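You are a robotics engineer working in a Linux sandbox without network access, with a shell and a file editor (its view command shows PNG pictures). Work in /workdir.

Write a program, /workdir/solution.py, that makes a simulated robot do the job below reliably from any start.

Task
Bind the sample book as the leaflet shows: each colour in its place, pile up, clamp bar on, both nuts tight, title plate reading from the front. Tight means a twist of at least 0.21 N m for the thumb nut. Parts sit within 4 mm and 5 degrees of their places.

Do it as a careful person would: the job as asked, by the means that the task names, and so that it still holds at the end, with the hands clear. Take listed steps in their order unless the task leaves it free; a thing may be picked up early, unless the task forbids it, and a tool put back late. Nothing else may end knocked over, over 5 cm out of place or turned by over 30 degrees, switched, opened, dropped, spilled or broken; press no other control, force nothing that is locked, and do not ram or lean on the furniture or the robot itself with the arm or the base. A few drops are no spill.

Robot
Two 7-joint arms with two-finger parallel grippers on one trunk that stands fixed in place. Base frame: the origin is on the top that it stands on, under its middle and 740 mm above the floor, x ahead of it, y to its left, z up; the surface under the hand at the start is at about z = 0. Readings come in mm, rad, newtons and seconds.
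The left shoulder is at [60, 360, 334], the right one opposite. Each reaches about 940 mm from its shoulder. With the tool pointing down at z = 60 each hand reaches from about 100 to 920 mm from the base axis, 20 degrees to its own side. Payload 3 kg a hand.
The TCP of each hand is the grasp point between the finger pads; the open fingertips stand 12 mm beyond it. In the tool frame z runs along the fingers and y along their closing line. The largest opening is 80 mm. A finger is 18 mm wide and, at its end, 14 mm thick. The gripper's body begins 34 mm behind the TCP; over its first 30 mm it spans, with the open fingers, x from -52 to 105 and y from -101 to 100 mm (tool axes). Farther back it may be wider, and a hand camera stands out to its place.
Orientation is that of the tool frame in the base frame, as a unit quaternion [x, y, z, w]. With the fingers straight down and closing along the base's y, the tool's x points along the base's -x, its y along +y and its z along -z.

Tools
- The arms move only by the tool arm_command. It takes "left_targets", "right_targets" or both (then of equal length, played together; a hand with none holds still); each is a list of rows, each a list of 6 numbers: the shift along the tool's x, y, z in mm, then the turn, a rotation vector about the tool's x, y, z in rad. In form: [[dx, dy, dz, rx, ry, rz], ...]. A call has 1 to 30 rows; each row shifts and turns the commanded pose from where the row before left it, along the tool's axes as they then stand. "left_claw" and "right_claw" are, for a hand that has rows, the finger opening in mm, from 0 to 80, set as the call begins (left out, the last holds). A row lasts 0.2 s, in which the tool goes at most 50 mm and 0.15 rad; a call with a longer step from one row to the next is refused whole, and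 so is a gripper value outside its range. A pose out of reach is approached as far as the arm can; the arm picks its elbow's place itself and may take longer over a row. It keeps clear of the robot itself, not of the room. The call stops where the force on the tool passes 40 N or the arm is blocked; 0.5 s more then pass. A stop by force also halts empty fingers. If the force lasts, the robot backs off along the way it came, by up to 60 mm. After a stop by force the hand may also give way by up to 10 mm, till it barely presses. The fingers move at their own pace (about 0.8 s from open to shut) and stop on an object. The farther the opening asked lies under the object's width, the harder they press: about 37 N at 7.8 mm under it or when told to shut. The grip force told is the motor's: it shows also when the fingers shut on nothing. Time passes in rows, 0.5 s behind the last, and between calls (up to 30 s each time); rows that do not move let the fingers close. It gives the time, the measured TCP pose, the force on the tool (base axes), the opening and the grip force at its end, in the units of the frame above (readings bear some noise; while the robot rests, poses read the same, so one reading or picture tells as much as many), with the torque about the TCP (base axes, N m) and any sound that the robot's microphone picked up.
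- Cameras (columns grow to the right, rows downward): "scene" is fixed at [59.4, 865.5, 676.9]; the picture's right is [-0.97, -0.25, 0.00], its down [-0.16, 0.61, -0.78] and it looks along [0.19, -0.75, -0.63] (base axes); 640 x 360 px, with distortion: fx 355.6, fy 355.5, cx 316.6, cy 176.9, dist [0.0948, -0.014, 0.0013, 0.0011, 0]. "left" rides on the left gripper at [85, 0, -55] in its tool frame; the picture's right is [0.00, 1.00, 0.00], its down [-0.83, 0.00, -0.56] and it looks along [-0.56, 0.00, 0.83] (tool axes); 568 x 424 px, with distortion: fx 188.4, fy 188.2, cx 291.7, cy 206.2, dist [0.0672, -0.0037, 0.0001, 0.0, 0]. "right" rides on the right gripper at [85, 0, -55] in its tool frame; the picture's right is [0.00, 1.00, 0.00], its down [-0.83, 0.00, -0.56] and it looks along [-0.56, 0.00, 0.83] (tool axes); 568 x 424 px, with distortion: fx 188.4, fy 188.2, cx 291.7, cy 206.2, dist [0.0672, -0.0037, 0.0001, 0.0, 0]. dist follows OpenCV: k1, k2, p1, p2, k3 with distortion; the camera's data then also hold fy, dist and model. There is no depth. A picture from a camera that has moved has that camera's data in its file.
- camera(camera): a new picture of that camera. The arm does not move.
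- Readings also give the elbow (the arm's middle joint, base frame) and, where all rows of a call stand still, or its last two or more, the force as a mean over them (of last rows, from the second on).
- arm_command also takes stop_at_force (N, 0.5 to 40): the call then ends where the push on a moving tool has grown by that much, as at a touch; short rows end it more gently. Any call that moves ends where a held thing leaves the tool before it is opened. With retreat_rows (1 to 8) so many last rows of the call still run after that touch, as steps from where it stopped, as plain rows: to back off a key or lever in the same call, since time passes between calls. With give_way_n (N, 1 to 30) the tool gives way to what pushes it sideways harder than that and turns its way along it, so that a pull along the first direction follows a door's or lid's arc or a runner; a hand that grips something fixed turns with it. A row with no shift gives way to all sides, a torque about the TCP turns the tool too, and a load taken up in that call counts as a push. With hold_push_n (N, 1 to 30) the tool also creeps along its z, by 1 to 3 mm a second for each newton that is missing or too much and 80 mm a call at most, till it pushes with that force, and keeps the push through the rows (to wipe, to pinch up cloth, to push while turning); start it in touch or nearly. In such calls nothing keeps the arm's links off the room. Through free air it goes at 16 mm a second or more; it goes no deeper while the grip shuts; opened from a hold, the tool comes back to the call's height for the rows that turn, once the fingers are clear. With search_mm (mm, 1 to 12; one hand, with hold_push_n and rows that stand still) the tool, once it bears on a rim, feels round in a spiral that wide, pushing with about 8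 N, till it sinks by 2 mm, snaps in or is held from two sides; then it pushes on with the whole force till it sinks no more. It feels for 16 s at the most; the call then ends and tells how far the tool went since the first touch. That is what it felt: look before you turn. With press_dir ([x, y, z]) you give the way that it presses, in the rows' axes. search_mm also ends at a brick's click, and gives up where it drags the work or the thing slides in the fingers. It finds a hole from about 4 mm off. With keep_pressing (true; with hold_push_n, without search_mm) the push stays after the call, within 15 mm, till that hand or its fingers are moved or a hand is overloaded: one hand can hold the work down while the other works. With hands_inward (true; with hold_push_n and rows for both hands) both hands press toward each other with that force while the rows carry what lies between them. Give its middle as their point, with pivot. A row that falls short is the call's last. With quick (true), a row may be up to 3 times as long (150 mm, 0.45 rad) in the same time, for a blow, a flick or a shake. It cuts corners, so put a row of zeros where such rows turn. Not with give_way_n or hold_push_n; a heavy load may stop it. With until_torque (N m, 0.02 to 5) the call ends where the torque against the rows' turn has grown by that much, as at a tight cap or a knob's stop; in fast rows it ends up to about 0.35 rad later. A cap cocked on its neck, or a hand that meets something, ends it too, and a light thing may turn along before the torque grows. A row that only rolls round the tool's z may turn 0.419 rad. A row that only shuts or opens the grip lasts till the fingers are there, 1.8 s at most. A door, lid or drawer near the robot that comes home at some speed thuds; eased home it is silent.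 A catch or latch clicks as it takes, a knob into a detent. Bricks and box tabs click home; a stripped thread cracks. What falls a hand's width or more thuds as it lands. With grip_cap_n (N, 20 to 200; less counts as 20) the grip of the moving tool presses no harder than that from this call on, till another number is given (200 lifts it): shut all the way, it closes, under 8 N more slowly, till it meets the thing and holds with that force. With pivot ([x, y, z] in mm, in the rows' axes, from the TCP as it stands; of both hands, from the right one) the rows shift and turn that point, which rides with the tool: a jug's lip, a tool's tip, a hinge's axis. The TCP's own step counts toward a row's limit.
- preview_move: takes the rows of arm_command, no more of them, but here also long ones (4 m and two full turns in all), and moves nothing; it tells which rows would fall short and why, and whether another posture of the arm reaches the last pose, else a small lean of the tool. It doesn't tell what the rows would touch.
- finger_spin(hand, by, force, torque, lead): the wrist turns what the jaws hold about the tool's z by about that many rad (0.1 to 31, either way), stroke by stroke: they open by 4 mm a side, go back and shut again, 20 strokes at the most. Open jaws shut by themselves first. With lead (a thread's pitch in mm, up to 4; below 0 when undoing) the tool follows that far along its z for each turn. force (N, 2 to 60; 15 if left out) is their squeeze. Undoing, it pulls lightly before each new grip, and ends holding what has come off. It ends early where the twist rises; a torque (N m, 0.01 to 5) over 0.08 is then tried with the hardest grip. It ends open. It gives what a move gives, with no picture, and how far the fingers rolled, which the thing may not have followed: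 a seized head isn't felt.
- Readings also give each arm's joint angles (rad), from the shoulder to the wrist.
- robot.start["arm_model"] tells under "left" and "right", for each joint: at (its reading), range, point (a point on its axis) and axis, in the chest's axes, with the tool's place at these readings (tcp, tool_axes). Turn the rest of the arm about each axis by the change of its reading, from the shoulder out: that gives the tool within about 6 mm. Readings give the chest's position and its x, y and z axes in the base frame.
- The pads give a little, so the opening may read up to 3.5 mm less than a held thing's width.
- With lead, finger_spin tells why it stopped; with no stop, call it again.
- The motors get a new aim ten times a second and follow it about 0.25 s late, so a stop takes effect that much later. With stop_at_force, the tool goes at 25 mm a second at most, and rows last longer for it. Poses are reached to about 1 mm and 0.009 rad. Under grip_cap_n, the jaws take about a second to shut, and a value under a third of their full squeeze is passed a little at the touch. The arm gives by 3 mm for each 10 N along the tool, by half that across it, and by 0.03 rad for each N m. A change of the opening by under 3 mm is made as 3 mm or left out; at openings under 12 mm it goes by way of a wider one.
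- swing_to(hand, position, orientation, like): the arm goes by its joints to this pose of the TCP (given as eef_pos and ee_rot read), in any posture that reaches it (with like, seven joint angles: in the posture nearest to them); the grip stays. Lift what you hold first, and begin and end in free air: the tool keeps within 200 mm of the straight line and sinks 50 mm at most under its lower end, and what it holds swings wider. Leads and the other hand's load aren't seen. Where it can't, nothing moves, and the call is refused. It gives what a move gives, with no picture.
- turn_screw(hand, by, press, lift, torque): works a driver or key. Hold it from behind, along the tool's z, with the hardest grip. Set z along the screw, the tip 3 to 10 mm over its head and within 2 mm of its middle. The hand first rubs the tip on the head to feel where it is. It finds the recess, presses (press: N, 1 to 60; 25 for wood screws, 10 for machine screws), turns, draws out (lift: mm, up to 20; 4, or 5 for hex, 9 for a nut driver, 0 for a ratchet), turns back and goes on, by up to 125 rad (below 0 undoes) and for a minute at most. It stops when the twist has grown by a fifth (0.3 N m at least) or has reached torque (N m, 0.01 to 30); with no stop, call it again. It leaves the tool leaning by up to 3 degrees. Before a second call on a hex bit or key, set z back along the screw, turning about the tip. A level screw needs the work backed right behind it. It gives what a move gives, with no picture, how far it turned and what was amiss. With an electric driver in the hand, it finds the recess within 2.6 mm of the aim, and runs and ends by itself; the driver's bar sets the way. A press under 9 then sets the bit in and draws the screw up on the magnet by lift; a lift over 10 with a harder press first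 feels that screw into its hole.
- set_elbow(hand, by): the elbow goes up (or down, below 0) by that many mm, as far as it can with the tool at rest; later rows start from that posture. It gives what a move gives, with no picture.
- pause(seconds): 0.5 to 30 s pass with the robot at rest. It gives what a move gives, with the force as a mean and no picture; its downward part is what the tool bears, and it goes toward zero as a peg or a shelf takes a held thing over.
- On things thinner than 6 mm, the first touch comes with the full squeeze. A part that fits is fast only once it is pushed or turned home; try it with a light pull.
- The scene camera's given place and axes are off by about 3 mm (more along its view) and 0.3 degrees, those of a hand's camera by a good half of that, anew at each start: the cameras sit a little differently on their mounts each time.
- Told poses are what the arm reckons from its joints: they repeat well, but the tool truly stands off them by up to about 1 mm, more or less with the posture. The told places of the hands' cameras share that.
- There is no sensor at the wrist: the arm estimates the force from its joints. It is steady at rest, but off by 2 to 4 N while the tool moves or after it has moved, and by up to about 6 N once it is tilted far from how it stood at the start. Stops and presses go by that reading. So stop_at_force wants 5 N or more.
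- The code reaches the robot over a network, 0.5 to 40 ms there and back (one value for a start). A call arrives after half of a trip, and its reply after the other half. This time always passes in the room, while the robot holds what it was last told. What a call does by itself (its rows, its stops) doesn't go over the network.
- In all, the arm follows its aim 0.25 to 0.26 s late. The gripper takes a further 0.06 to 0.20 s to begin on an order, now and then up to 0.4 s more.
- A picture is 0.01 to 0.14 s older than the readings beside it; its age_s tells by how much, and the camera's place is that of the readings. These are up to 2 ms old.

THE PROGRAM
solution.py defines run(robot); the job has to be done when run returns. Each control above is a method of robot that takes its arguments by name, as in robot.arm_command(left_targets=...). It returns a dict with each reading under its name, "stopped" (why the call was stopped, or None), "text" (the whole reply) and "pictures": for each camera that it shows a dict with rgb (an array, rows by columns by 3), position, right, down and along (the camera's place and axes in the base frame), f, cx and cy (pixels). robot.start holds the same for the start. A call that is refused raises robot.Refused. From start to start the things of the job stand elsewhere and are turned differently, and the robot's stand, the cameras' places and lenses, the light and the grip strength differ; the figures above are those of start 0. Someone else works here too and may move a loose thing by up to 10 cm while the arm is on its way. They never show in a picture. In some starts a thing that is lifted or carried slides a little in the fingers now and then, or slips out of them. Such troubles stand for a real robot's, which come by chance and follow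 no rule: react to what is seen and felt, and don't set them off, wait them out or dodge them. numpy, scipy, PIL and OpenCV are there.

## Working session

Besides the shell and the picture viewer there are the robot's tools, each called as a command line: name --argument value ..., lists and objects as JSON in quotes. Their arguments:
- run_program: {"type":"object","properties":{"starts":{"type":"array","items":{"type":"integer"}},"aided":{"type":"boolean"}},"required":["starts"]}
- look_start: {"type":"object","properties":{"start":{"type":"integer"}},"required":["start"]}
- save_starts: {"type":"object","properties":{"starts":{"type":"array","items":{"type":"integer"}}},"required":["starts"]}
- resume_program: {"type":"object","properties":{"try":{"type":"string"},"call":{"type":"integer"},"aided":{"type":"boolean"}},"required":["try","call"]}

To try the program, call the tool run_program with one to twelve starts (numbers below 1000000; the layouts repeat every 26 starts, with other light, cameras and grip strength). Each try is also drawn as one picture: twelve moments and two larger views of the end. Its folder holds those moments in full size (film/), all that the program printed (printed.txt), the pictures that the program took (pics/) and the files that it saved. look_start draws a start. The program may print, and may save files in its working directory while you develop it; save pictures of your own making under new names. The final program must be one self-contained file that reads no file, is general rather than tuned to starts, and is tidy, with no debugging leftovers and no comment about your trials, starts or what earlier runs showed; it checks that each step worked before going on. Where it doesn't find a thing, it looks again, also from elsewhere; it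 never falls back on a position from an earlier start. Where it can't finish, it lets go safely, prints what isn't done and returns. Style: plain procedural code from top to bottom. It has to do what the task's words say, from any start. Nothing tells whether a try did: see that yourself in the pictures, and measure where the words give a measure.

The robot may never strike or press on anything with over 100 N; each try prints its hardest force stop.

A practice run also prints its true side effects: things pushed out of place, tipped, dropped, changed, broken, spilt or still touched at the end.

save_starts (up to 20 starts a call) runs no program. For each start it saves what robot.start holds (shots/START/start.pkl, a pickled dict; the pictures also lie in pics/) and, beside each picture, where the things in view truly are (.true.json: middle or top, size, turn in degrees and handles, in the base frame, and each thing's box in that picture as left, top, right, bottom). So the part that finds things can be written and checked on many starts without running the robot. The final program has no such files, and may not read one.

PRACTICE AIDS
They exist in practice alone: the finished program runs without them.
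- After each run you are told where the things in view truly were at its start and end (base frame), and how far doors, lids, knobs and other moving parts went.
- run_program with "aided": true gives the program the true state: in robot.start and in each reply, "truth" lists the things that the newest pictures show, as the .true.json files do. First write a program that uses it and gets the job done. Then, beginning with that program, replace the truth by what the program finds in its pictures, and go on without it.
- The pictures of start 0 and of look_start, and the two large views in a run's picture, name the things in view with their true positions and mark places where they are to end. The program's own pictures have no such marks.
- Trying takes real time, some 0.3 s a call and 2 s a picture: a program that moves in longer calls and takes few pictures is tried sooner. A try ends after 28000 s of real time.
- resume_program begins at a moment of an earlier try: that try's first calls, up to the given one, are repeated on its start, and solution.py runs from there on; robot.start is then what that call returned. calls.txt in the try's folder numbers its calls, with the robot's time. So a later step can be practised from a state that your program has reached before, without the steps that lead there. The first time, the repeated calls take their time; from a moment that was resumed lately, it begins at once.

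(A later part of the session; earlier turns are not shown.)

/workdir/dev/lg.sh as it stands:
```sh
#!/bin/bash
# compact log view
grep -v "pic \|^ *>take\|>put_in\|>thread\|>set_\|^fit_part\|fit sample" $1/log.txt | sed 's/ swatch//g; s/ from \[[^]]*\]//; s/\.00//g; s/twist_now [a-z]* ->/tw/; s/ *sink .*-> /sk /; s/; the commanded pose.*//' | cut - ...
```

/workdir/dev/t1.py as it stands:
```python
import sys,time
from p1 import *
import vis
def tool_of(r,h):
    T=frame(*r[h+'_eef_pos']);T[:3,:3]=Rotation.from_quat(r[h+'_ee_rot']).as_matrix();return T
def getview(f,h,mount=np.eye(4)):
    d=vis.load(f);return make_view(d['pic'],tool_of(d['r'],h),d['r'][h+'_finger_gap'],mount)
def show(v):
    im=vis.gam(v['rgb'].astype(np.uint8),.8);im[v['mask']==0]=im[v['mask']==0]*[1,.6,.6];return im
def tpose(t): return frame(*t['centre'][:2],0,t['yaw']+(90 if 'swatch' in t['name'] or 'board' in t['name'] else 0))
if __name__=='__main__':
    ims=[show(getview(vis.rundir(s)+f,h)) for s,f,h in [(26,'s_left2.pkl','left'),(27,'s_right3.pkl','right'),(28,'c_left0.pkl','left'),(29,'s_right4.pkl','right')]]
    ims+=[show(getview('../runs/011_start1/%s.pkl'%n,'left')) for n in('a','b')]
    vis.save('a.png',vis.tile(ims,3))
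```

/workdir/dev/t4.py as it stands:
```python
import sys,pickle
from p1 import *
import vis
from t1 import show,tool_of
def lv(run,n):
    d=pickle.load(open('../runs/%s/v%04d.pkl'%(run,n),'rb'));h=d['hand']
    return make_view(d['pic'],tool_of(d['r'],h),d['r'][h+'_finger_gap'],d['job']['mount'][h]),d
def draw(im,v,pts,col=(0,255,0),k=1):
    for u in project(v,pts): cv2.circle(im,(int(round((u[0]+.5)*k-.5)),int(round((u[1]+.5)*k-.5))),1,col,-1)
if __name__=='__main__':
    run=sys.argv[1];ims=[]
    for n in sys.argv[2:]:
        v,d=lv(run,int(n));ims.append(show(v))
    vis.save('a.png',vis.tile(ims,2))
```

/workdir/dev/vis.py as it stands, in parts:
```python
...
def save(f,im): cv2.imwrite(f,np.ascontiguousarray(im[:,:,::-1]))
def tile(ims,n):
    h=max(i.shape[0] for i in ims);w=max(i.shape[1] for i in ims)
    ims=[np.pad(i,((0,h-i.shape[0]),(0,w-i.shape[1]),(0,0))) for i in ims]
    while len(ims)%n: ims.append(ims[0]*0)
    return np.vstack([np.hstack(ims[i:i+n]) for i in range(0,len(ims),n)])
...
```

run_program --starts '[52,53,54]' --aided true

```text
start 52: the program ran to its end; ended at 1185 s after 857 calls; force stops 0; side effects: none; picture: runs/026_start52/film.png
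truly, at the start (base frame, mm): grey swatch middle [432.0, -229.0, 5.0], turned 3.0 degrees; brown swatch middle [429.0, 148.0, 5.0], turned -90.0 degrees; red swatch middle [396.0, 499.0, 5.0], turned -98.0 degrees; blue swatch middle [340.0, -309.0, 5.0], turned -175.0 degrees; beige swatch middle [554.0, -339.0, 5.0], turned -152.0 degrees; orange swatch middle [467.0, 328.0, 5.0], turned -89.0 degrees; black swatch middle [440.0, 241.0, 5.0], turned -71.0 degrees; yellow swatch middle [221.0, -203.0, 5.0], turned -34.0 degrees; clamp bar middle [348.0, 398.0, 5.0], turned -6.0 degrees; title plate middle [365.0, -505.0, 7.0], turned 125.0 degrees; thumb nut middle [304.0, 232.0, 8.0], turned 94.0 degrees; thumb nut middle [225.0, -293.0, 8.0], turned 59.0 degrees; leaflet middle [629.0, -15.0, 133.0], turned -90.0 degrees; sample board middle [340.0, -15.0, 39.0], turned -90.0 degrees
truly, at the end (base frame, mm): grey swatch middle [360.0, 30.0, 16.0], turned -90.0 degrees; brown swatch middle [360.0, -58.0, 16.0], turned -90.0 degrees; red swatch middle [371.0, 29.0, 24.0], turned -90.0 degrees; blue swatch middle [371.0, -57.0, 24.0], turned -90.0 degrees; beige swatch middle [382.0, 28.0, 33.0], turned -90.0 degrees; orange swatch middle [381.0, -58.0, 33.0], turned -90.0 degrees; green swatch middle [393.0, 29.0, 42.0], turned -90.0 degrees; purple swatch middle [393.0, -58.0, 42.0], turned -90.0 degrees; black swatch middle [404.0, 28.0, 51.0], turned -90.0 degrees; yellow swatch middle [403.0, -57.0, 51.0], turned -90.0 degrees; clamp bar middle [427.0, -14.0, 61.0], turned -90.0 degrees; title plate middle [253.0, -14.0, 18.0], turned -90.0 degrees; thumb nut middle [428.0, 43.0, 73.0], turned -7.0 degrees; thumb nut middle [428.0, -71.0, 73.0], turned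 52.0 degrees
truly, parts that move: kit box inner wall turns from 90 (shut) to 0 (open) degrees: -0 at the start, -0 to -0 on the way, -0 at the end
Not done: yellow swatch went in by touch, but is not seen in its place.

start 53: the program ran to its end; ended at 1276 s after 897 calls; force stops 0; side effects: none; picture: runs/026_start53/film.png
truly, at the start (base frame, mm): grey swatch middle [436.0, -66.0, 5.0], turned -88.0 degrees; brown swatch middle [395.0, 247.0, 5.0], turned -85.0 degrees; red swatch middle [423.0, 333.0, 5.0], turned -94.0 degrees; blue swatch middle [391.0, -211.0, 5.0], turned -86.0 degrees; beige swatch middle [557.0, -241.0, 5.0], turned 16.0 degrees; orange swatch middle [591.0, 460.0, 5.0], turned -47.0 degrees; green swatch middle [274.0, -78.0, 5.0], turned -112.0 degrees; purple swatch middle [179.0, 238.0, 5.0], turned -6.0 degrees; black swatch middle [137.0, 121.0, 5.0], turned 17.0 degrees; yellow swatch middle [150.0, -157.0, 5.0], turned 118.0 degrees; clamp bar middle [385.0, 560.0, 5.0], turned -89.0 degrees; title plate middle [398.0, -356.0, 7.0], turned -50.0 degrees; thumb nut middle [311.0, 373.0, 8.0], turned 156.0 degrees; thumb nut middle [307.0, -309.0, 8.0], turned 15.0 degrees; leaflet middle [629.0, 85.0, 133.0], turned -90.0 degrees; sample board middle [340.0, 85.0, 39.0], turned -90.0 degrees
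truly, at the end (base frame, mm): grey swatch middle [358.0, 127.0, 16.0], turned -91.0 degrees; brown swatch middle [357.0, 42.0, 16.0], turned -90.0 degrees; red swatch middle [369.0, 128.0, 24.0], turned -91.0 degrees; blue swatch middle [368.0, 42.0, 24.0], turned -90.0 degrees; beige swatch middle [381.0, 127.0, 33.0], turned -91.0 degrees; orange swatch middle [379.0, 41.0, 33.0], turned -90.0 degrees; green swatch middle [391.0, 127.0, 42.0], turned -91.0 degrees; purple swatch middle [390.0, 41.0, 42.0], turned -90.0 degrees; black swatch middle [402.0, 127.0, 51.0], turned -91.0 degrees; yellow swatch middle [401.0, 40.0, 51.0], turned -90.0 degrees; clamp bar middle [425.0, 83.0, 61.0], turned 90.0 degrees; title plate middle [252.0, 86.0, 18.0], turned -90.0 degrees; thumb nut middle [425.0, 27.0, 73.0], turned 47.0 degrees; thumb nut middle [426.0, 141.0, 73.0], turned 57.0 degrees
The sample book is bound.

start 54: the program ran to its end; ended at 2366 s after 2010 calls; force stops 0; side effects: none; picture: runs/026_start54/film.png
truly, at the start (base frame, mm): grey swatch middle [415.0, 18.0, 5.0], turned -97.0 degrees; brown swatch middle [419.0, 344.0, 5.0], turned -85.0 degrees; red swatch middle [425.0, 447.0, 5.0], turned -70.0 degrees; blue swatch middle [397.0, -72.0, 5.0], turned -86.0 degrees; beige swatch middle [566.0, -93.0, 5.0], turned -93.0 degrees; orange swatch middle [444.0, 574.0, 5.0], turned -138.0 degrees; green swatch middle [306.0, -169.0, 5.0], turned 126.0 degrees; purple swatch middle [201.0, 450.0, 5.0], turned 85.0 degrees; yellow swatch middle [178.0, -7.0, 5.0], turned -64.0 degrees; clamp bar middle [298.0, 702.0, 5.0], turned 170.0 degrees; title plate middle [319.0, -273.0, 7.0], turned 172.0 degrees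; thumb nut middle [198.0, 551.0, 8.0], turned -95.0 degrees; thumb nut middle [292.0, -51.0, 8.0], turned -77.0 degrees; leaflet middle [623.0, 176.0, 133.0], turned -90.0 degrees; sample board middle [340.0, 185.0, 39.0], turned -90.0 degrees
truly, at the end (base frame, mm): grey swatch middle [360.0, 227.0, 15.0], turned -89.0 degrees; brown swatch middle [360.0, 142.0, 16.0], turned -90.0 degrees; red swatch middle [371.0, 227.0, 24.0], turned -89.0 degrees; blue swatch middle [371.0, 142.0, 24.0], turned -90.0 degrees; beige swatch middle [363.0, 231.0, 33.0], turned -87.0 degrees; orange swatch middle [381.0, 141.0, 33.0], turned -90.0 degrees; green swatch middle [392.0, 227.0, 42.0], turned -90.0 degrees; purple swatch middle [392.0, 141.0, 42.0], turned -90.0 degrees; black swatch middle [402.0, 228.0, 51.0], turned -90.0 degrees; yellow swatch middle [404.0, 141.0, 51.0], turned -90.0 degrees; clamp bar middle [428.0, 185.0, 61.0], turned 90.0 degrees; title plate middle [319.0, -273.0, 7.0], turned 172.0 degrees; thumb nut middle [198.0, 551.0, 8.0], turned -95.0 degrees; thumb nut middle [427.0, 128.0, 73.0], turned 179.0 degrees
Not done: beige swatch went in by touch, but is not seen in its place; second nut is not in; title plate is not in.
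```

```bash
cd /workdir; dev/lg.sh runs/026_start52 140 | grep -v "^ *board\|reach_for\|line_up" | head -120
```

```text
>get_bearings #0
get_bearings -> True
 loose 14 missing () [339.8 -15.6 -0.0 y0.0 t0.1] [535.7 -15.6 0.0 y0.0 t0.0]
>fit_part brown #63
 take -> (left,[-34.2 0.3 13.8 y-0.0 t-0.3])
  fit brown ([352.8 -16.2 98.1 y-0.2 t0.2],0.88) off [0.3 -0.5 0.6 y0.0 t0.1] truth (353,-15,102) -90 0
47.82 1.62   thread_on -> True
 put_in -> [359.9 -59.0 11.8 y0.4 t0.3]
 fit brown ([361.0 -59.5 8.9 y0.9 t1.5],0.78) off [1.3 -0.7 -1.2 y0.8 t1.5] truth (360,-58,16) -90 0
 sits left brown -> True
>fit_part grey #87
 take -> (right,[-0.3 0.7 13.9 y0.1 t-0.1])
  fit grey ([318.8 -16.0 98.7 y-0.1 t0.5],0.86) off [-0.6 0.3 0.6 y0.0 t0.4] truth (319,-16,102) -90 0
68.22 68.32 48.42 1.62   thread_on -> True
 put_in -> [360.3 29.2 11.6 y-0.1 t0.4]
 fit grey ([362.2 29.3 8.9 y-0.3 t1.3],0.92) off [1.0 0.9 -0.9 y-0.1 t1.3] truth (361,29,16) -90 0
 sits right grey -> True
>fit_part blue #126
 take -> (left,[-0.5 -0.7 13.9 y-0.2 t0.4])
  fit blue ([322.3 -16.0 98.2 y1.1 t0.1],0.83) off [0.1 -1.0 0.6 y1.5 t0.2] truth (323,-15,102) -89 0
39.27 1.47   thread_on -> True
 put_in -> [370.9 -57.8 20.5 y-0.0 t0.1]
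 fit blue ([371.1 -58.3 18.9 y0.2 t0.8],0.64) off [0.2 0.5 -0.0 y0.1 t0.9] truth (372,-57,25) -90 0
 sits left blue -> True
>fit_part red #154
 take -> (left,[-0.2 -0.3 13.8 y0.2 t0.3])
  fit red ([318.1 -16.9 101.3 y0.1 t0.2],0.90) off [-1.8 -0.9 1.0 y0.2 t0.5] truth (321,-16,105) -90 0
60.73 60.83 37.83 1.73   thread_on -> True
 put_in -> [369.4 27.4 20.9 y-0.1 t0.3]
 fit red ([371.3 27.9 19.1 y-0.0 t0.4],0.78) off [0.4 0.5 0.3 y-0.1 t0.5] truth (372,29,25) -90 0
 sits left red -> True
>fit_part orange #185
 take -> (left,[11.6 0.0 13.8 y-0.2 t-0.2])
  fit orange ([306.9 -17.4 100.3 y-0.3 t0.1],0.90) off [-1.0 -0.3 1.0 y-0.6 t0.2] truth (310,-17,104) -90 0
51.49 51.69 50.79 51.59 51.49 51.49 51.39 51.99 28.69 2.09   thread_on -> True
 put_in -> [379.5 -58.9 30.1 y0.1 t0.1]
 fit orange ([380.2 -59.0 29.4 y0.2 t0.3],0.78) off [-2.0 -0.3 1.6 y0.1 t0.3] truth (382,-58,34) -90 0
 sits left orange -> True
>fit_part beige #241
 take -> (right,[-0.2 0.4 13.8 y0.2 t-0.1])
  fit beige ([319.5 -15.2 99.2 y-1.0 t0.4],0.92) off [-0.1 0.1 -0.2 y-1.2 t0.1] truth (319,-15,104) -91 0
30.15 0.95   thread_on -> True
 put_in -> [383.5 27.9 28.9 y0.0 t0.2]
 fit beige ([382.3 27.0 29.6 y-0.1 t0.6],0.81) off [-1.1 -1.6 1.8 y0.1 t0.6] truth (383,27,34) -90 0
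 sits right beige -> True
>fit_part purple #271
 take -> (right,[9.3 -0.3 13.7 y-0.2 t-0.3])
  fit purple ([310.4 -14.0 98.0 y-2.5 t0.4],0.86) off [-0.2 -0.1 0.2 y-2.4 t0.2] truth (310,-14,102) -92 0
20.95 0.95   thread_on -> True
 put_in -> [394.5 -58.2 38.0 y-0.2 t0.3]
 fit purple ([395.5 -58.8 35.9 y-0.3 t0.7],0.91) off [1.1 -1.2 -1.0 y-0.1 t0.7] truth (394,-58,43) -90 0
 sits right purple -> True
>fit_part green #295
 take -> (left,[0.1 0.1 13.7 y-0.0 t-0.3])
  fit green ([320.4 -14.1 98.5 y-0.2 t0.3],0.86) off [-0.1 -0.5 0.2 y-0.2 t0.2] truth (321,-13,103) -90 0
19.80 1.30   thread_on -> True
 put_in -> [393.0 27.7 38.4 y-0.1 t0.2]
 fit green ([394.9 28.1 36.0 y-0.1 t1.2],0.80) off [1.9 0.8 -1.1 y-0.2 t1.2] truth (394,28,43) -90 0
 sits left green -> True
>fit_part yellow #325
 take -> (left,[-0.3 0.8 13.5 y179.9 t0.1])
  fit yellow ([360.5 -15.8 98.9 y0.1 t0.5],0.97) off [-0.1 0.2 0.5 y0.1 t0.3] truth (361,-15,103) -90 0
11.47 1.47   thread_on -> True
 put_in -> [403.8 -58.8 47.7 y0.0 t0.1]
 fit yellow ([402.0 -58.7 48.0 y0.2 t0.5],0.83) off [-2.4 0.0 2.1 y0.2 t0.6] truth (404,-58,52) -90 0
 fit yellow ([401.6 -57.7 48.4 y0.5 t0.8],0.57) off [-2.6 0.9 2.3 y0.5 t0.8] truth (404,-58,52) -90 0
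 fit yellow ([402.1 -58.9 48.3 y0.2 t0.2],0.86) off [-2.2 -0.6 2.2 y0.0 t0.2] truth (404,-58,52) -90 0
 sits left yellow -> False
 >look_for yellow #356
 look_for -> False
>fit_part black #428
 take -> (left,[-0.0 0.1 14.7 y-0.4 t-0.2])
  !!arm_command #441 t602 (404.70,110.30,125.90) (247.90,-713.20,343.70) stopped in row 6 (left hand): the held thing left the tool
  !! heard: thud
  travel FAILED left [318.2 -15.5 112.7 y-0.2 t-0.3]
 put_in -> None
 take -> (left,[6.7 0.7 13.6 y-0.1 t0.2])
  fit black ([312.6 -16.8 97.9 y0.2 t0.4],0.89) off [-0.4 0.2 0.7 y0.1 t0.3] truth (313,-16,102) -90 0
11.53 1.43   thread_on -> True
 put_in -> [404.7 27.0 47.8 y0.1 t0.2]
 fit black ([403.2 26.0 48.7 y0.6 t0.9],0.72) off [-1.0 -1.3 2.5 y0.5 t0.9] truth (405,28,52) -90 0
 fit black ([404.7 27.4 47.1 y-0.9 t1.0],0.80) off [0.7 0.0 0.9 y-1.0 t1.0] truth (405,28,52) -90 0
 sits left black -> True
>fit_part clamp bar #477
 take -> (left,[18.3 0.1 14.7 y-0.1 t-0.1])
  fit clamp bar ([341.9 23.9 98.2 y-89.8 t0.2],0.83) off [0.3 0.0 0.5 y-0.1 t0.0] truth (342,25,103) -90 0
22.56 22.76 23.06 2.06 0.56   thread_on -> True
 put_in -> [428.6 -15.0 56.3 y-89.9 t0.1]
 fit clamp bar ([428.7 -15.1 55.6 y90.2 t1.2],0.83) off [0.4 -0.3 0.2 y0.1 t1.2] truth (429,-14,61) -90 0
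 sits left clamp bar -> True
>fit_part first nut #512
 take -> (left,[-1.2 0.4 14.7 y-150.2 t-0.1])
  !!arm_command #526 t700 (303.30,-120.20,103) (247.90,-713.20,343.70) stopped in row 14 (left hand): the held thing left the tool
  !! heard: thud
  travel FAILED left [318.7 -15.6 112.7 y0.1 t-0.1]
 put_in -> None
  >look_for first nut #532
  look_for -> True
  >look_for first nut #541
  look_for -> True
 take -> (right,[0.5 -0.0 14.8 y75.1 t-0.0])
  fit first nut ([319.4 -15.3 98.6 y-74.8 t0.1],0.95) off [0.6 -0.4 -0.1 y-0.0 t0.1] ((319,-16,106),84)
6.45   set_on_post -> True
 put_in -> [429.0 -71.6 71.8 y-0.2 t0.5]
 >tighten right first nut [429.0 -71.6 71.8 y-0.2 t0.5] #560
0.06 -0.03 0.13 0.11 0.09 0.04 0.02 0.04 -0.03 0.02 0.07 0.04 0.14 0.12 0.05   !!arm_command #656 t908 (248,712.60,340) (428.70,-72.10,85.10) stopped in row 11 (right hand): the torque grew by the amount asked
0.37 0.46 0.55  tighten -> True
 fit first nut ([430.5 -72.7 64.1 y0.1 t0.6],0.93) off [1.4 -0.6 -1.2 y0.0 t0.6] ((428,-72,73),53)
 sits right first nut -> True
>fit_part second nut #667
  !!arm_command #677 t930 (248,712.60,340.10) (304.40,232.60,84.60) stopped in row 6 (right hand): the held thing left the tool
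 take -> (right,[-0.9 -0.5 14.7 y74.8 t-0.2])
  fit second nut ([319.1 -15.7 98.0 y-74.7 t0.1],0.95) off [-0.6 -0.3 0.1 y-0.0 t0.1] ((428,-72,73),53)
6.17   set_on_post -> True
 put_in -> [428.8 42.2 71.7 y0.2 t0.0]
 >tighten right second nut [428.8 42.2 71.7 y0.2 t0.0] #700
0.06 0.09 -0.04 0.20 0.10 0.07 0.04 0.09 0.07 0.02 0.08 0.09 0.10 0.14 0.06   !!arm_command #795 t1116 (248,712.60,340.10) (428.30,43.20,84.80) stopped in row 12 (right hand): the torque grew by the amount asked
0.28 0.37 0.50 0.44  tighten -> True
 fit second nut ([430.4 43.0 64.2 y-0.2 t0.4],0.93) off [1.3 0.3 -0.9 y0.0 t0.4] ((428,-71,73),52)
 sits right second nut -> True
```

View /workdir/runs/026_start53/film.png

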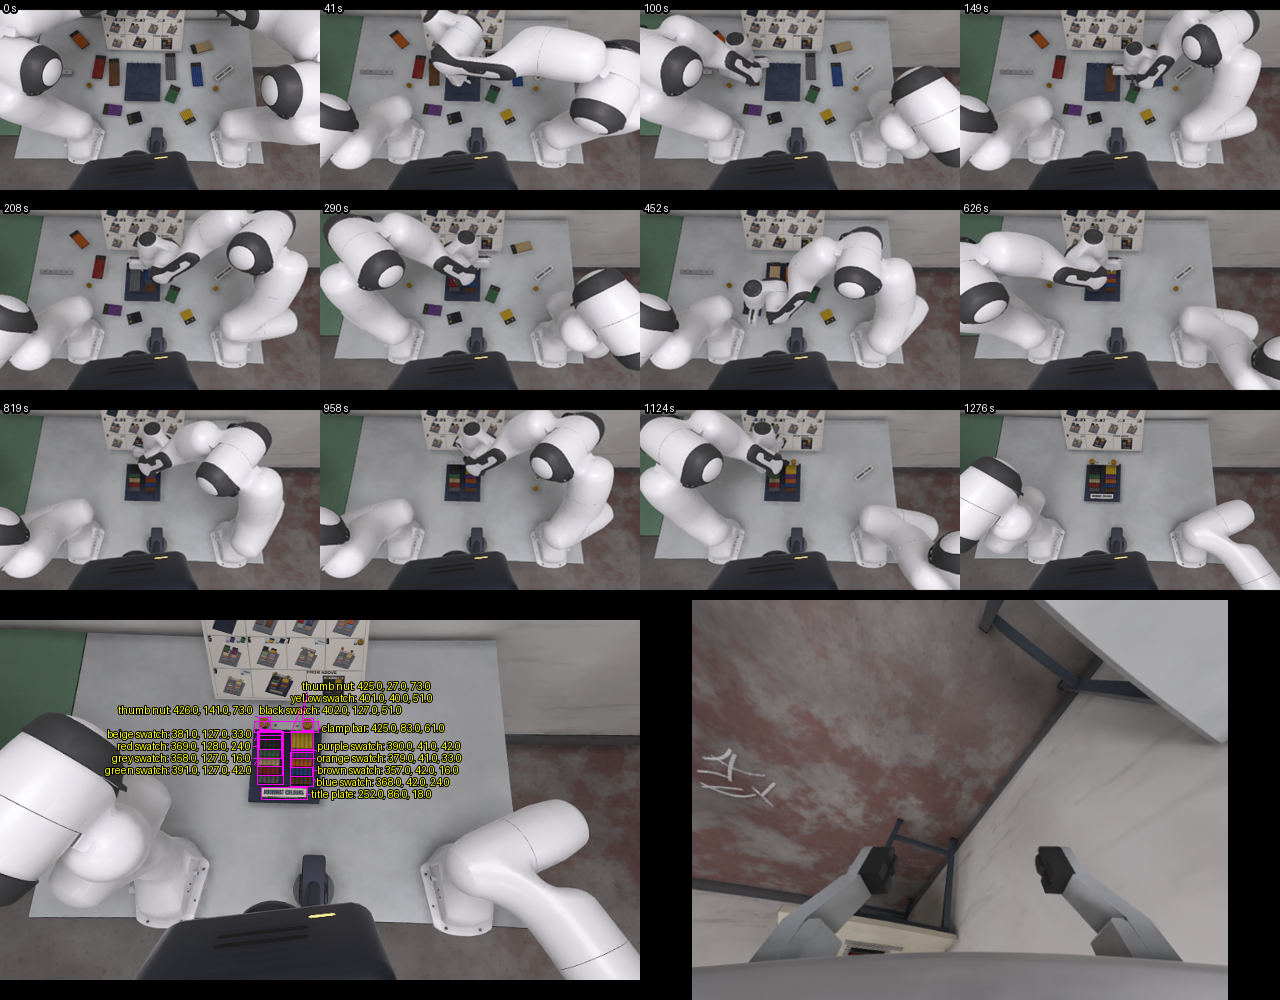

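```bash
cd /workdir; for s in 52 53 54; do ls -l --time-style=full-iso runs/026_start$s | awk '{print $7,$9}' | sort | sed -n '2p;3p;$p'; tail -1 runs/026_start$s/log.txt; ls runs/026_start$s/*.pkl | wc -l; done; du -sh runs; df -h /workdir | tail -1; dev/lg.sh runs/026_start52 140 | tail -12;  dev/lg.sh runs/026_start54 150 | grep -v "^ *board\|reach_for\|line_up" | sed -n '20,200p' | cut -c1-150
```

```text
00:00:00.000000000 calls.txt
00:00:00.000000000 film.png
22:52:48.548467448 film
cpu 93.38
105
00:00:00.000000000 calls.txt
00:00:00.000000000 film.png
23:00:24.428446975 film
cpu 83.20
102
00:00:00.000000000 calls.txt
00:00:00.000000000 film.png
23:16:15.504404263 film
cpu 218.30
482
1.7G	runs
/dev/vda        252G  3.2G   79G   4% /
>fit_part title plate #807
  reach_for title plate -> (right,[0.0 0.0 17.0 y180.0 t-0.0],44)
 take -> (right,[0.0 -0.7 18.0 y-179.8 t-0.5])
  fit title plate ([341.2 -40.0 95.0 y-90.3 t0.3],0.85) off [1.4 -0.8 -1.4 y0.0 t0.0] truth (341,-40,103) -90 0
  board True [340.5 -13.1 -0.6 y-0.1 t0.0] truth (340,-14,39) -90 0
  line_up right title plate [0.0 -0.7 18.0 y-179.8 t-0.5] -> ([-1.4 0.2 19.4 y-179.9 t-0.5],[254.3 -13.0 9.5 y-90.1 t0.0])
4.40 2.40 3 2.60 3.10 0.40   set_in_pocket -> True
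 put_in -> [253.9 -14.0 9.8 y-90.1 t0.2]
 board True [340.8 -14.0 -0.3 y-0.3 t0.0] truth (340,-14,39) -90 0
 fit title plate ([254.2 -14.2 9.5 y-90.1 t0.1],0.99) off [0.6 -0.4 -0.1 y0.2 t0.1] truth (253,-14,18) -90 0
 sits right title plate -> True
cpu 93.38
  fit blue ([320.4 187.0 98.3 y-0.3 t0.3],0.97) off [-0.6 1.2 0.8 y0.1 t0.2] truth (322,186,102) -90 0
58.83 60.03 39.23 1.63   thread_on -> True
 put_in -> [368.9 142.7 21.0 y-0.0 t0.3]
 fit blue ([370.6 142.4 18.9 y0.2 t0.6],0.75) off [-0.7 0.0 -0.0 y0.1 t0.7] truth (371,142,25) -90 0
 sits right blue -> True
>fit_part red #188
 take -> (left,[0.4 -0.6 14.0 y-0.0 t-0.0])
  fit red ([321.5 184.9 99.3 y0.2 t0.4],1) off [1.5 0.0 0.4 y-0.1 t0.2] truth (321,185,103) -89 0
38.60 1.40   thread_on -> True
 put_in -> [371.8 228.1 20.6 y-0.2 t0.1]
 fit red ([371.0 227.3 18.8 y-0.2 t0.1],0.89) off [-0.3 -0.4 0.1 y0.1 t0.1] truth (371,228,25) -90 0
 sits left red -> True
>fit_part orange #216
 take -> (left,[-1.0 0.2 13.8 y-179.8 t0.1])
  fit orange ([360.9 185.9 97.7 y-0.1 t0.3],0.67) off [0.1 0.4 0.7 y-0.1 t0.3] truth (361,186,102) -90 0
  fit orange ([357.3 185.5 97.0 y0.4 t1.1],0.67) off [1.4 0.0 0.0 y0.4 t1.2] truth (361,186,102) -90 0
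  fit orange ([361.0 185.9 97.8 y-0.1 t0.3],0.67) off [1.5 0.5 0.9 y-0.1 t6.2] truth (361,186,102) -90 0
30.20 1.60   thread_on -> True
 put_in -> [381.6 141.3 29.9 y-0.3 t0.3]
 fit orange ([380.8 141.1 29.5 y-0.2 t0.1],0.81) off [-1.7 -0.7 1.4 y0.1 t0.2] truth (381,141,34) -90 0
 sits left orange -> True
>fit_part beige #257
 take -> (right,[-46.8 0.2 15.3 y-0.0 t-14.8])
  fit beige ([331.4 186.2 97.6 y-0.5 t0.3],0.64) off [1.3 1.0 0.4 y-0.0 t0.1] truth (332,185,102) -91 0
  fit beige ([331.5 186.2 97.6 y-0.5 t0.3],0.64) off [-3.5 1.0 -0.9 y-0.0 t0.1] truth (332,185,102) -91 0
  fit beige ([350.3 186.0 97.4 y-0.6 t0.9],0.74) off [9.6 1.0 -2.6 y-0.2 t0.9] truth (332,185,102) -91 0
  fit beige ([336.2 183.2 109.2 y-1.3 t15.1],0.51) off [3.7 -2.0 -0.7 y-0.8 t1.1] truth (332,185,102) -91 0
  fit beige ([350.3 183.2 102.8 y-1.3 t4.4],0.53) off [7.9 -1.8 -3.1 y-0.8 t1.6] truth (332,185,102) -91 0
  fit beige ([355.6 185.5 98.7 y-1.7 t2.7],0.52) off [8.1 0.6 -3.2 y-1.2 t2.6] truth (332,185,102) -91 0
  fit beige ([350.3 185.9 97.4 y-0.7 t0.9],0.72) off [4.5 0.9 0.9 y-0.2 t5.1] truth (332,185,102) -91 0
  fit beige ([349.5 183.0 112.7 y-1.1 t14.9],0.56) off [6.5 -2.1 -0.7 y-0.6 t0.9] truth (332,185,102) -91 0
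  fit beige ([349.6 183.0 112.7 y-1.1 t15.0],0.56) off [-0.4 -2.1 -0.8 y-0.5 t1.0] truth (332,185,102) -91 0
30.04 2.14   thread_on -> True
 put_in -> [382.4 229.0 30.3 y-0.2 t0.2]
 fit beige ([378.3 231.7 30.1 y2.2 t0.6],0.28) off [-3.5 3.7 1.8 y2.2 t0.6] truth (364,231,34) -87 0
 fit beige ([378.0 230.6 30.7 y2.4 t1.3],0.33) off [-3.8 2.6 2.7 y2.4 t1.3] truth (364,231,34) -87 0
 fit beige ([380.9 230.4 29.3 y0.0 t0.1],0.28) off [-1.0 2.3 1.2 y-0.1 t0.1] truth (364,231,34) -87 0
 sits right beige -> False
 >look_for beige #288
 look_for -> False
>fit_part purple #362
 take -> (left,[-0.5 -0.1 17.0 y-179.9 t39.7])
  >lay_down left purple [-0.5 -0.1 17.0 y-179.9 t39.7] #375
   free_spot purple left [-0.5 -0.1 17.0 y-179.9 t39.7] -> [354.0 509.8 0.0 y174.8 t0.0]
  lay_down -> None
 put_in -> None
 take -> (left,[-0.3 -0.6 13.0 y-180.0 t-0.0])
  fit purple ([359.8 184.8 98.7 y-0.3 t0.5],0.83) off [-0.3 -0.2 0.6 y-0.5 t0.4] truth (360,185,103) -90 0
21.31 1.11   thread_on -> True
 put_in -> [392.8 141.6 38.5 y-0.4 t0.4]
 fit purple ([393.8 141.1 37.2 y-0.8 t0.5],0.82) off [0.2 -0.6 0.1 y-0.5 t0.5] truth (393,141,43) -90 0
 sits left purple -> True
>fit_part green #406
 take -> (right,[-0.3 -0.1 14.2 y180.0 t0.1])
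  fit green ([362.5 184.5 98.9 y-0.7 t0.1],0.89) off [-0.2 -0.4 0.7 y0.0 t0.2] truth (362,185,103) -91 0
41.40 41.90 20.90 1.30   thread_on -> True
 put_in -> [393.7 226.5 38.4 y0.0 t0.2]
 fit green ([393.0 227.2 38.1 y-0.0 t0.2],0.81) off [-0.1 -0.6 1.1 y-0.1 t0.2] truth (393,227,43) -90 0
 sits right green -> True
>fit_part yellow #445
 take -> (right,[0.3 -0.1 14.4 y-0.1 t0.1])
  fit yellow ([319.8 186.0 98.9 y-0.1 t0.7],0.89) off [-0.1 0.7 0.4 y-0.1 t0.5] truth (320,185,103) -90 0
11.17 1.37   thread_on -> True
 put_in -> [404.6 141.7 47.3 y0.1 t0.2]
 fit yellow ([403.9 141.8 47.8 y-0.1 t0.4],0.78) off [-0.4 -0.2 2.1 y-0.1 t0.5] truth (405,141,52) -90 0
 sits right yellow -> True
>fit_part black #467
 take -> (right,[-25.2 -0.8 13.5 y0.3 t-0.1])
  fit black ([346.0 186.0 98.8 y0.1 t1.8],0.97) off [0.7 0.1 0.8 y0.2 t1.6] truth (346,185,103) -90 0
12.37 2.07   thread_on -> True
 put_in -> [403.7 229.1 47.9 y0.1 t0.5]
 fit black ([403.5 228.9 46.0 y0.1 t0.3],0.82) off [-0.5 1.2 0.1 y0.1 t0.3] truth (404,228,52) -90 0
 sits right black -> True
>fit_part clamp bar #492
 take -> (left,[-0.4 0.1 14.2 y-179.9 t-0.1])
  fit clamp bar ([340.5 207.3 95.1 y90.2 t0.4],0.86) off [0.6 -0.1 -3.8 y-0.2 t0.4] truth (340,208,100) 91 0
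2.79 -0.11   thread_on -> True
 put_in -> [429.0 184.0 55.8 y89.4 t0.1]
 fit clamp bar ([429.2 184.1 55.6 y89.3 t1.1],0.93) off [-0.4 -0.7 -0.1 y-0.3 t1.1] truth (429,184,61) 90 0
 sits left clamp bar -> True
>fit_part first nut #523
 take -> (right,[0.5 -0.0 14.4 y60.0 t0.0])
  fit first nut ([317.8 186.5 98.2 y-60.2 t0.3],0.84) off [-1.2 -0.9 0.3 y0.0 t0.1] ((318,186,106),-143)
6   set_on_post -> True
 put_in -> [428.6 128.8 71.9 y-0.2 t0.2]
 >tighten right first nut [428.6 128.8 71.9 y-0.2 t0.2] #542
-0.21   !!arm_command #549 t771 (250.80,712.40,341.30) (428.60,128.30,86.90) stopped in row 6 (right hand): the torque grew by the amount asked
-0.10 -0.05 0.04 0.09 0.05 -0.01 0.03 0.06 -0.06 -0.06 -0.03 0.02 0.07 0.01 -0.12 -0.10   !!arm_command #620 t881 (250.80,712.40,341.30) (428.40,128.8
-0.07 -0.01 -0.02 0.08 -0.09 -0.12 -0.12 0.01 0.03 0.03 0 -0.18   !!arm_command #658 t940 (250.80,712.40,341.30) (428.50,129.60,84.80) stopped in row 
-0.02 0.05 0.07 0.11 -0.06 0.03 0.02 -0.07   !!arm_command #673 t960 (250.80,712.40,341.30) (428.50,129.30,84.70) stopped in row 12 (right hand): the 
-0.05 -0.04 -0.11 -0.14 -0.04 -0.07 0.05 -0.17   !!arm_command #690 t978 (250.80,712.50,341.30) (428.10,127.70,86) stopped in row 5 (right hand): the 
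-0.11 -0.19 0.01 -0.05 -0.06 -0.09 0.01 0.11   !!arm_command #706 t999 (250.80,712.50,341.30) (428.20,128.70,84.30) stopped in row 14 (right hand): th
0.40 0.29 0.32  tighten -> True
 fit first nut ([429.6 127.8 64.4 y0.2 t0.5],0.93) off [1.9 -0.3 -1.1 y-0.0 t0.5] ((427,128,73),179)
 sits right first nut -> True
>fit_part second nut #717
  >look_for second nut #723
  look_for -> True
  >look_for second nut #766
  look_for -> True
  >look_for second nut #809
  look_for -> True
  >look_for second nut #852
  look_for -> True
  >look_for second nut #895
  look_for -> True
 take -> None
  >look_for second nut #938
  look_for -> True
  >look_for second nut #981
  look_for -> True
  >look_for second nut #1024
  look_for -> True
  >look_for second nut #1067
  look_for -> True
  >look_for second nut #1110
  look_for -> True
 take -> None
  >look_for second nut #1153
  look_for -> True
  >look_for second nut #1196
  look_for -> True
  >look_for second nut #1239
  look_for -> True
  >look_for second nut #1282
  look_for -> True
  >look_for second nut #1325
  look_for -> True
 take -> None
  >look_for second nut #1368
  look_for -> True
  >look_for second nut #1411
  look_for -> True
  >look_for second nut #1454
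  look_for -> True
  >look_for second nut #1497
  look_for -> True
  >look_for second nut #1540
  look_for -> True
 take -> None
  >look_for second nut #1583
  look_for -> True
  >look_for second nut #1626
  look_for -> True
  >look_for second nut #1669
  look_for -> True
  >look_for second nut #1712
  look_for -> True
  >look_for second nut #1755
  look_for -> True
 take -> None
  >look_for second nut #1798
  look_for -> True
  >look_for second nut #1841
  look_for -> True
  >look_for second nut #1884
  look_for -> True
  >look_for second nut #1927
  look_for -> True
  >look_for second nut #1970
  look_for -> True
 take -> None
cpu 218.30
```

```bash
cd /workdir; for d in runs/*; do echo "$(stat -c %y $d | cut -c12-19) $d $(wc -l < $d/calls.txt 2>/dev/null) $(tail -1 $d/calls.txt | cut -c1-40)"; done | sort -k2 | cut -c1-100; head -5 runs/026_start52/calls.txt
```

```text
16:55:38 runs/002_start1  
16:59:31 runs/004_start1 34 34 27.4 s camera
17:03:09 runs/005_start1 71 71 66.3 s camera
17:07:24 runs/006_start0 90 90 68.2 s preview_move
17:07:19 runs/006_start2 86 86 67.2 s preview_move
17:09:03 runs/007_start26 46 46 70.1 s arm_command
17:08:54 runs/007_start27 46 46 72.7 s arm_command
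17:09:14 runs/007_start28 46 46 71.9 s arm_command
17:09:04 runs/007_start29 46 46 70.6 s arm_command
17:09:03 runs/007_start30 46 46 68.9 s arm_command
17:08:53 runs/007_start31 46 46 72.8 s arm_command
17:08:53 runs/007_start32 46 46 67.8 s arm_command
17:09:03 runs/007_start33 46 46 70.0 s arm_command
17:08:54 runs/007_start34 46 46 71.9 s arm_command
17:11:11 runs/008_start35 46 46 67.4 s arm_command
17:11:01 runs/008_start36 46 46 69.4 s arm_command
17:11:12 runs/008_start37 46 46 70.3 s arm_command
17:11:02 runs/008_start38 46 46 70.7 s arm_command
17:11:21 runs/008_start39 46 46 67.8 s arm_command
17:11:00 runs/008_start40 46 46 66.9 s arm_command
17:11:01 runs/008_start41 46 46 68.6 s arm_command
17:11:10 runs/008_start42 46 46 69.4 s arm_command
17:11:12 runs/008_start43 46 46 72.0 s arm_command
17:12:15 runs/009_start44 46 46 68.8 s arm_command
17:12:15 runs/009_start45 46 46 71.4 s arm_command
17:12:17 runs/009_start46 46 46 70.5 s arm_command
17:12:22 runs/009_start47 46 46 66.2 s arm_command
17:12:26 runs/009_start48 46 46 69.6 s arm_command
17:12:25 runs/009_start49 46 46 70.5 s arm_command
17:12:25 runs/009_start50 46 46 69.6 s arm_command
17:12:16 runs/009_start51 46 46 71.0 s arm_command
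17:15:37 runs/010_start32 56 56 52.3 s camera
17:21:07 runs/011_start1 50 50 38.3 s camera
17:23:43 runs/012_start1 94 94 85.2 s arm_command
17:31:54 runs/013_start1 37 37 52.4 s arm_command
17:34:56 runs/014_start1 84 84 83.0 s preview_move
17:57:10 runs/015_start0 305 305 347.2 s arm_command
18:21:04 runs/016_start0 831 831 938.0 s camera
18:50:57 runs/017_start0 929 929 1020.0 s arm_command
18:58:50 runs/018_start0 861 861 994.9 s camera
19:15:04 runs/019_start0 874 874 1116.2 s camera
19:39:15 runs/020_start0 892 892 1219.2 s camera
19:58:47 runs/021_start0 943 943 1164.5 s camera
20:31:49 runs/022_start0 1115 1115 1343.4 s camera
21:10:34 runs/023_start0 1246 1246 1485.8 s arm_command
21:16:34 runs/024_start0 909 909 1148.5 s camera
21:51:06 runs/025_start0 1177 1177 1434.1 s arm_command
22:52:48 runs/026_start52 857 857 1185.1 s arm_command
23:00:24 runs/026_start53 897 897 1276.4 s arm_command
23:16:15 runs/026_start54 2010 2010 2366.2 s arm_command
1 0.9 s arm_command
2 1.9 s arm_command
3 2.6 s arm_command
4 3.3 s arm_command
5 4.0 s arm_commandbash: runs/002_start1/calls.txt: No such file or directory
tail: cannot open 'runs/002_start1/calls.txt' for reading: No such file or directory
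```

```bash
cd /workdir; grep -n -A22 ">fit_part second nut" runs/026_start52/log.txt | cut -c1-190; grep -A14 ">fit_part second nut" runs/026_start54/log.txt | cut -c1-170;  grep -A8 ">fit_part beige" runs/026_start54/log.txt | cut -c1-170; grep -n "pic" runs/026_start54/log.txt | sed -n '38,46p'
```

```text
360:>fit_part second nut #667
361- >take second nut #667
362-  reach_for second nut -> (right,[0.0 0.0 15.0 y75.0 t-0.0],47.40)
363-  pic 670 right [304.4 230.0 83.9 y75.0 t0.0]
364-  !!arm_command #677 t930 (248.00,712.60,340.10) (304.40,232.60,84.60) stopped in row 6 (right hand): the held thing left the tool; the commanded pose is now the measured one 
365-  reach_for second nut -> (right,[0.0 0.0 15.0 y75.0 t-0.0],47.40)
366-  pic 683 right [304.6 232.6 84.6 y75.0 t-0.1]
367- take -> (right,[-0.9 -0.5 14.7 y74.8 t-0.2])
368- >put_in right second nut [-0.9 -0.5 14.7 y74.8 t-0.2] #691
369-  pic 694 right [318.9 -15.4 112.6 y0.1 t-0.1]
370-  fit second nut ([319.1 -15.7 98.0 y-74.7 t0.1],0.95) off [-0.6 -0.3 0.1 y-0.0 t0.1] ((428.00,-72.00,73.00),53.00)
371-  board True [341.0 -15.3 0.1 y0.2 t0.0] truth (340.00,-15.00,39.00) -90.00 0
372-  line_up right second nut [-0.9 -0.5 14.7 y74.8 t-0.2] -> ([-0.2 0.3 14.6 y0.0 t0.0],[428.8 42.0 65.6 y0.2 t0.0])
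373-  >set_on_post right second nut [-0.2 0.3 14.6 y0.0 t0.0] [428.8 42.0 65.6 y0.2 t0.0] #695
374-   sink right [428.6 42.3 80.1 y0.2 t-0.0] 5.48 2 6 -> 6.17
375-  set_on_post -> True
376- put_in -> [428.8 42.2 71.7 y0.2 t0.0]
377- >tighten right second nut [428.8 42.2 71.7 y0.2 t0.0] #700
378-  twist_now right -> 0.06
379-  twist_now right -> 0.09
380-  twist_now right -> -0.04
381-  twist_now right -> 0.20
382-  twist_now right -> 0.10
>fit_part second nut #717
 >take second nut #717
  reach_for second nut -> (left,[0.0 0.0 16.9 y60.0 t15.0],47.40)
  pic 723 left [207.2 568.9 82.5 y59.8 t15.1]
  >look_for second nut #723
   pic 726 left [270.3 652.5 230.0 y54.6 t14.9]
   pic 729 left [270.1 652.6 308.9 y-35.7 t14.7]
   pic 732 left [260.7 706.3 340.5 y59.8 t35.1]
   pic 735 left [448.6 517.2 339.2 y22.1 t30.1]
   pic 738 left [555.9 429.7 350.5 y7.8 t7.9]
   pic 741 left [449.4 202.5 340.3 y-22.0 t29.6]
   pic 744 left [257.5 -11.6 340.3 y-62.0 t30.3]
   pic 749 right [260.4 -705.9 339.9 y-60.2 t34.7]
   pic 752 right [449.1 -517.6 340.0 y-22.1 t30.0]
   pic 755 right [555.3 -429.8 349.9 y-8.1 t8.1]
>fit_part beige swatch #257
 >take beige swatch #257
  reach_for beige swatch -> (right,[-47.0 0.0 15.9 y-0.0 t-15.0],67)
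  pic 262 right [498.3 -91.1 86.1 y-2.3 t-15.0]
 take -> (right,[-46.8 0.2 15.3 y-0.0 t-14.8])
 >put_in right beige swatch [-46.8 0.2 15.3 y-0.0 t-14.8] #268
  pic 271 right [283.3 185.8 112.5 y-0.5 t-14.8]
  fit beige swatch ([331.4 186.2 97.6 y-0.5 t0.3],0.64) off [1.3 1.0 0.4 y-0.0 t0.1] truth (332.00,185.00,102.00) -91.00 0
  fit beige swatch ([331.5 186.2 97.6 y-0.5 t0.3],0.64) off [-3.5 1.0 -0.9 y-0.0 t0.1] truth (332.00,185.00,102.00) -91.00 0
165: pic 288 right [339.5 185.0 164.2 y-40.2 t-0.1]
170:  pic 293 left [259.0 706.8 339.8 y60.1 t34.9]
171:  pic 296 left [449.5 516.3 341.0 y21.9 t30.0]
172:  pic 299 left [555.4 429.9 350.4 y8.2 t8.1]
173:  pic 302 left [448.7 203.4 339.4 y-22.1 t29.7]
174:  pic 305 left [257.6 -11.0 340.3 y-62.1 t30.2]
175:  pic 310 right [261.0 -706.2 340.8 y-60.4 t34.8]
176:  pic 313 right [447.5 -516.2 338.4 y-21.8 t30.2]
177:  pic 316 right [555.4 -429.4 350.6 y-8.1 t7.9]
```

```bash
cd /workdir/dev; python3 - <<'E'
from t4 import *
ims=[]
for run,n in [('026_start54',271),('026_start54',282),('026_start54',723),('026_start54',726)]:
    try: v,d=lv(run,n)
    except Exception as e: print(e); continue
    ims.append(show(v))
vis.save('a.png',vis.tile(ims,2))
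E
ls ../runs/026_start54/v02[789]*
```

```text
../runs/026_start54/v0271.pkl
../runs/026_start54/v0282.pkl
../runs/026_start54/v0285.pkl
../runs/026_start54/v0288.pkl
../runs/026_start54/v0293.pkl
../runs/026_start54/v0296.pkl
../runs/026_start54/v0299.pkl
```

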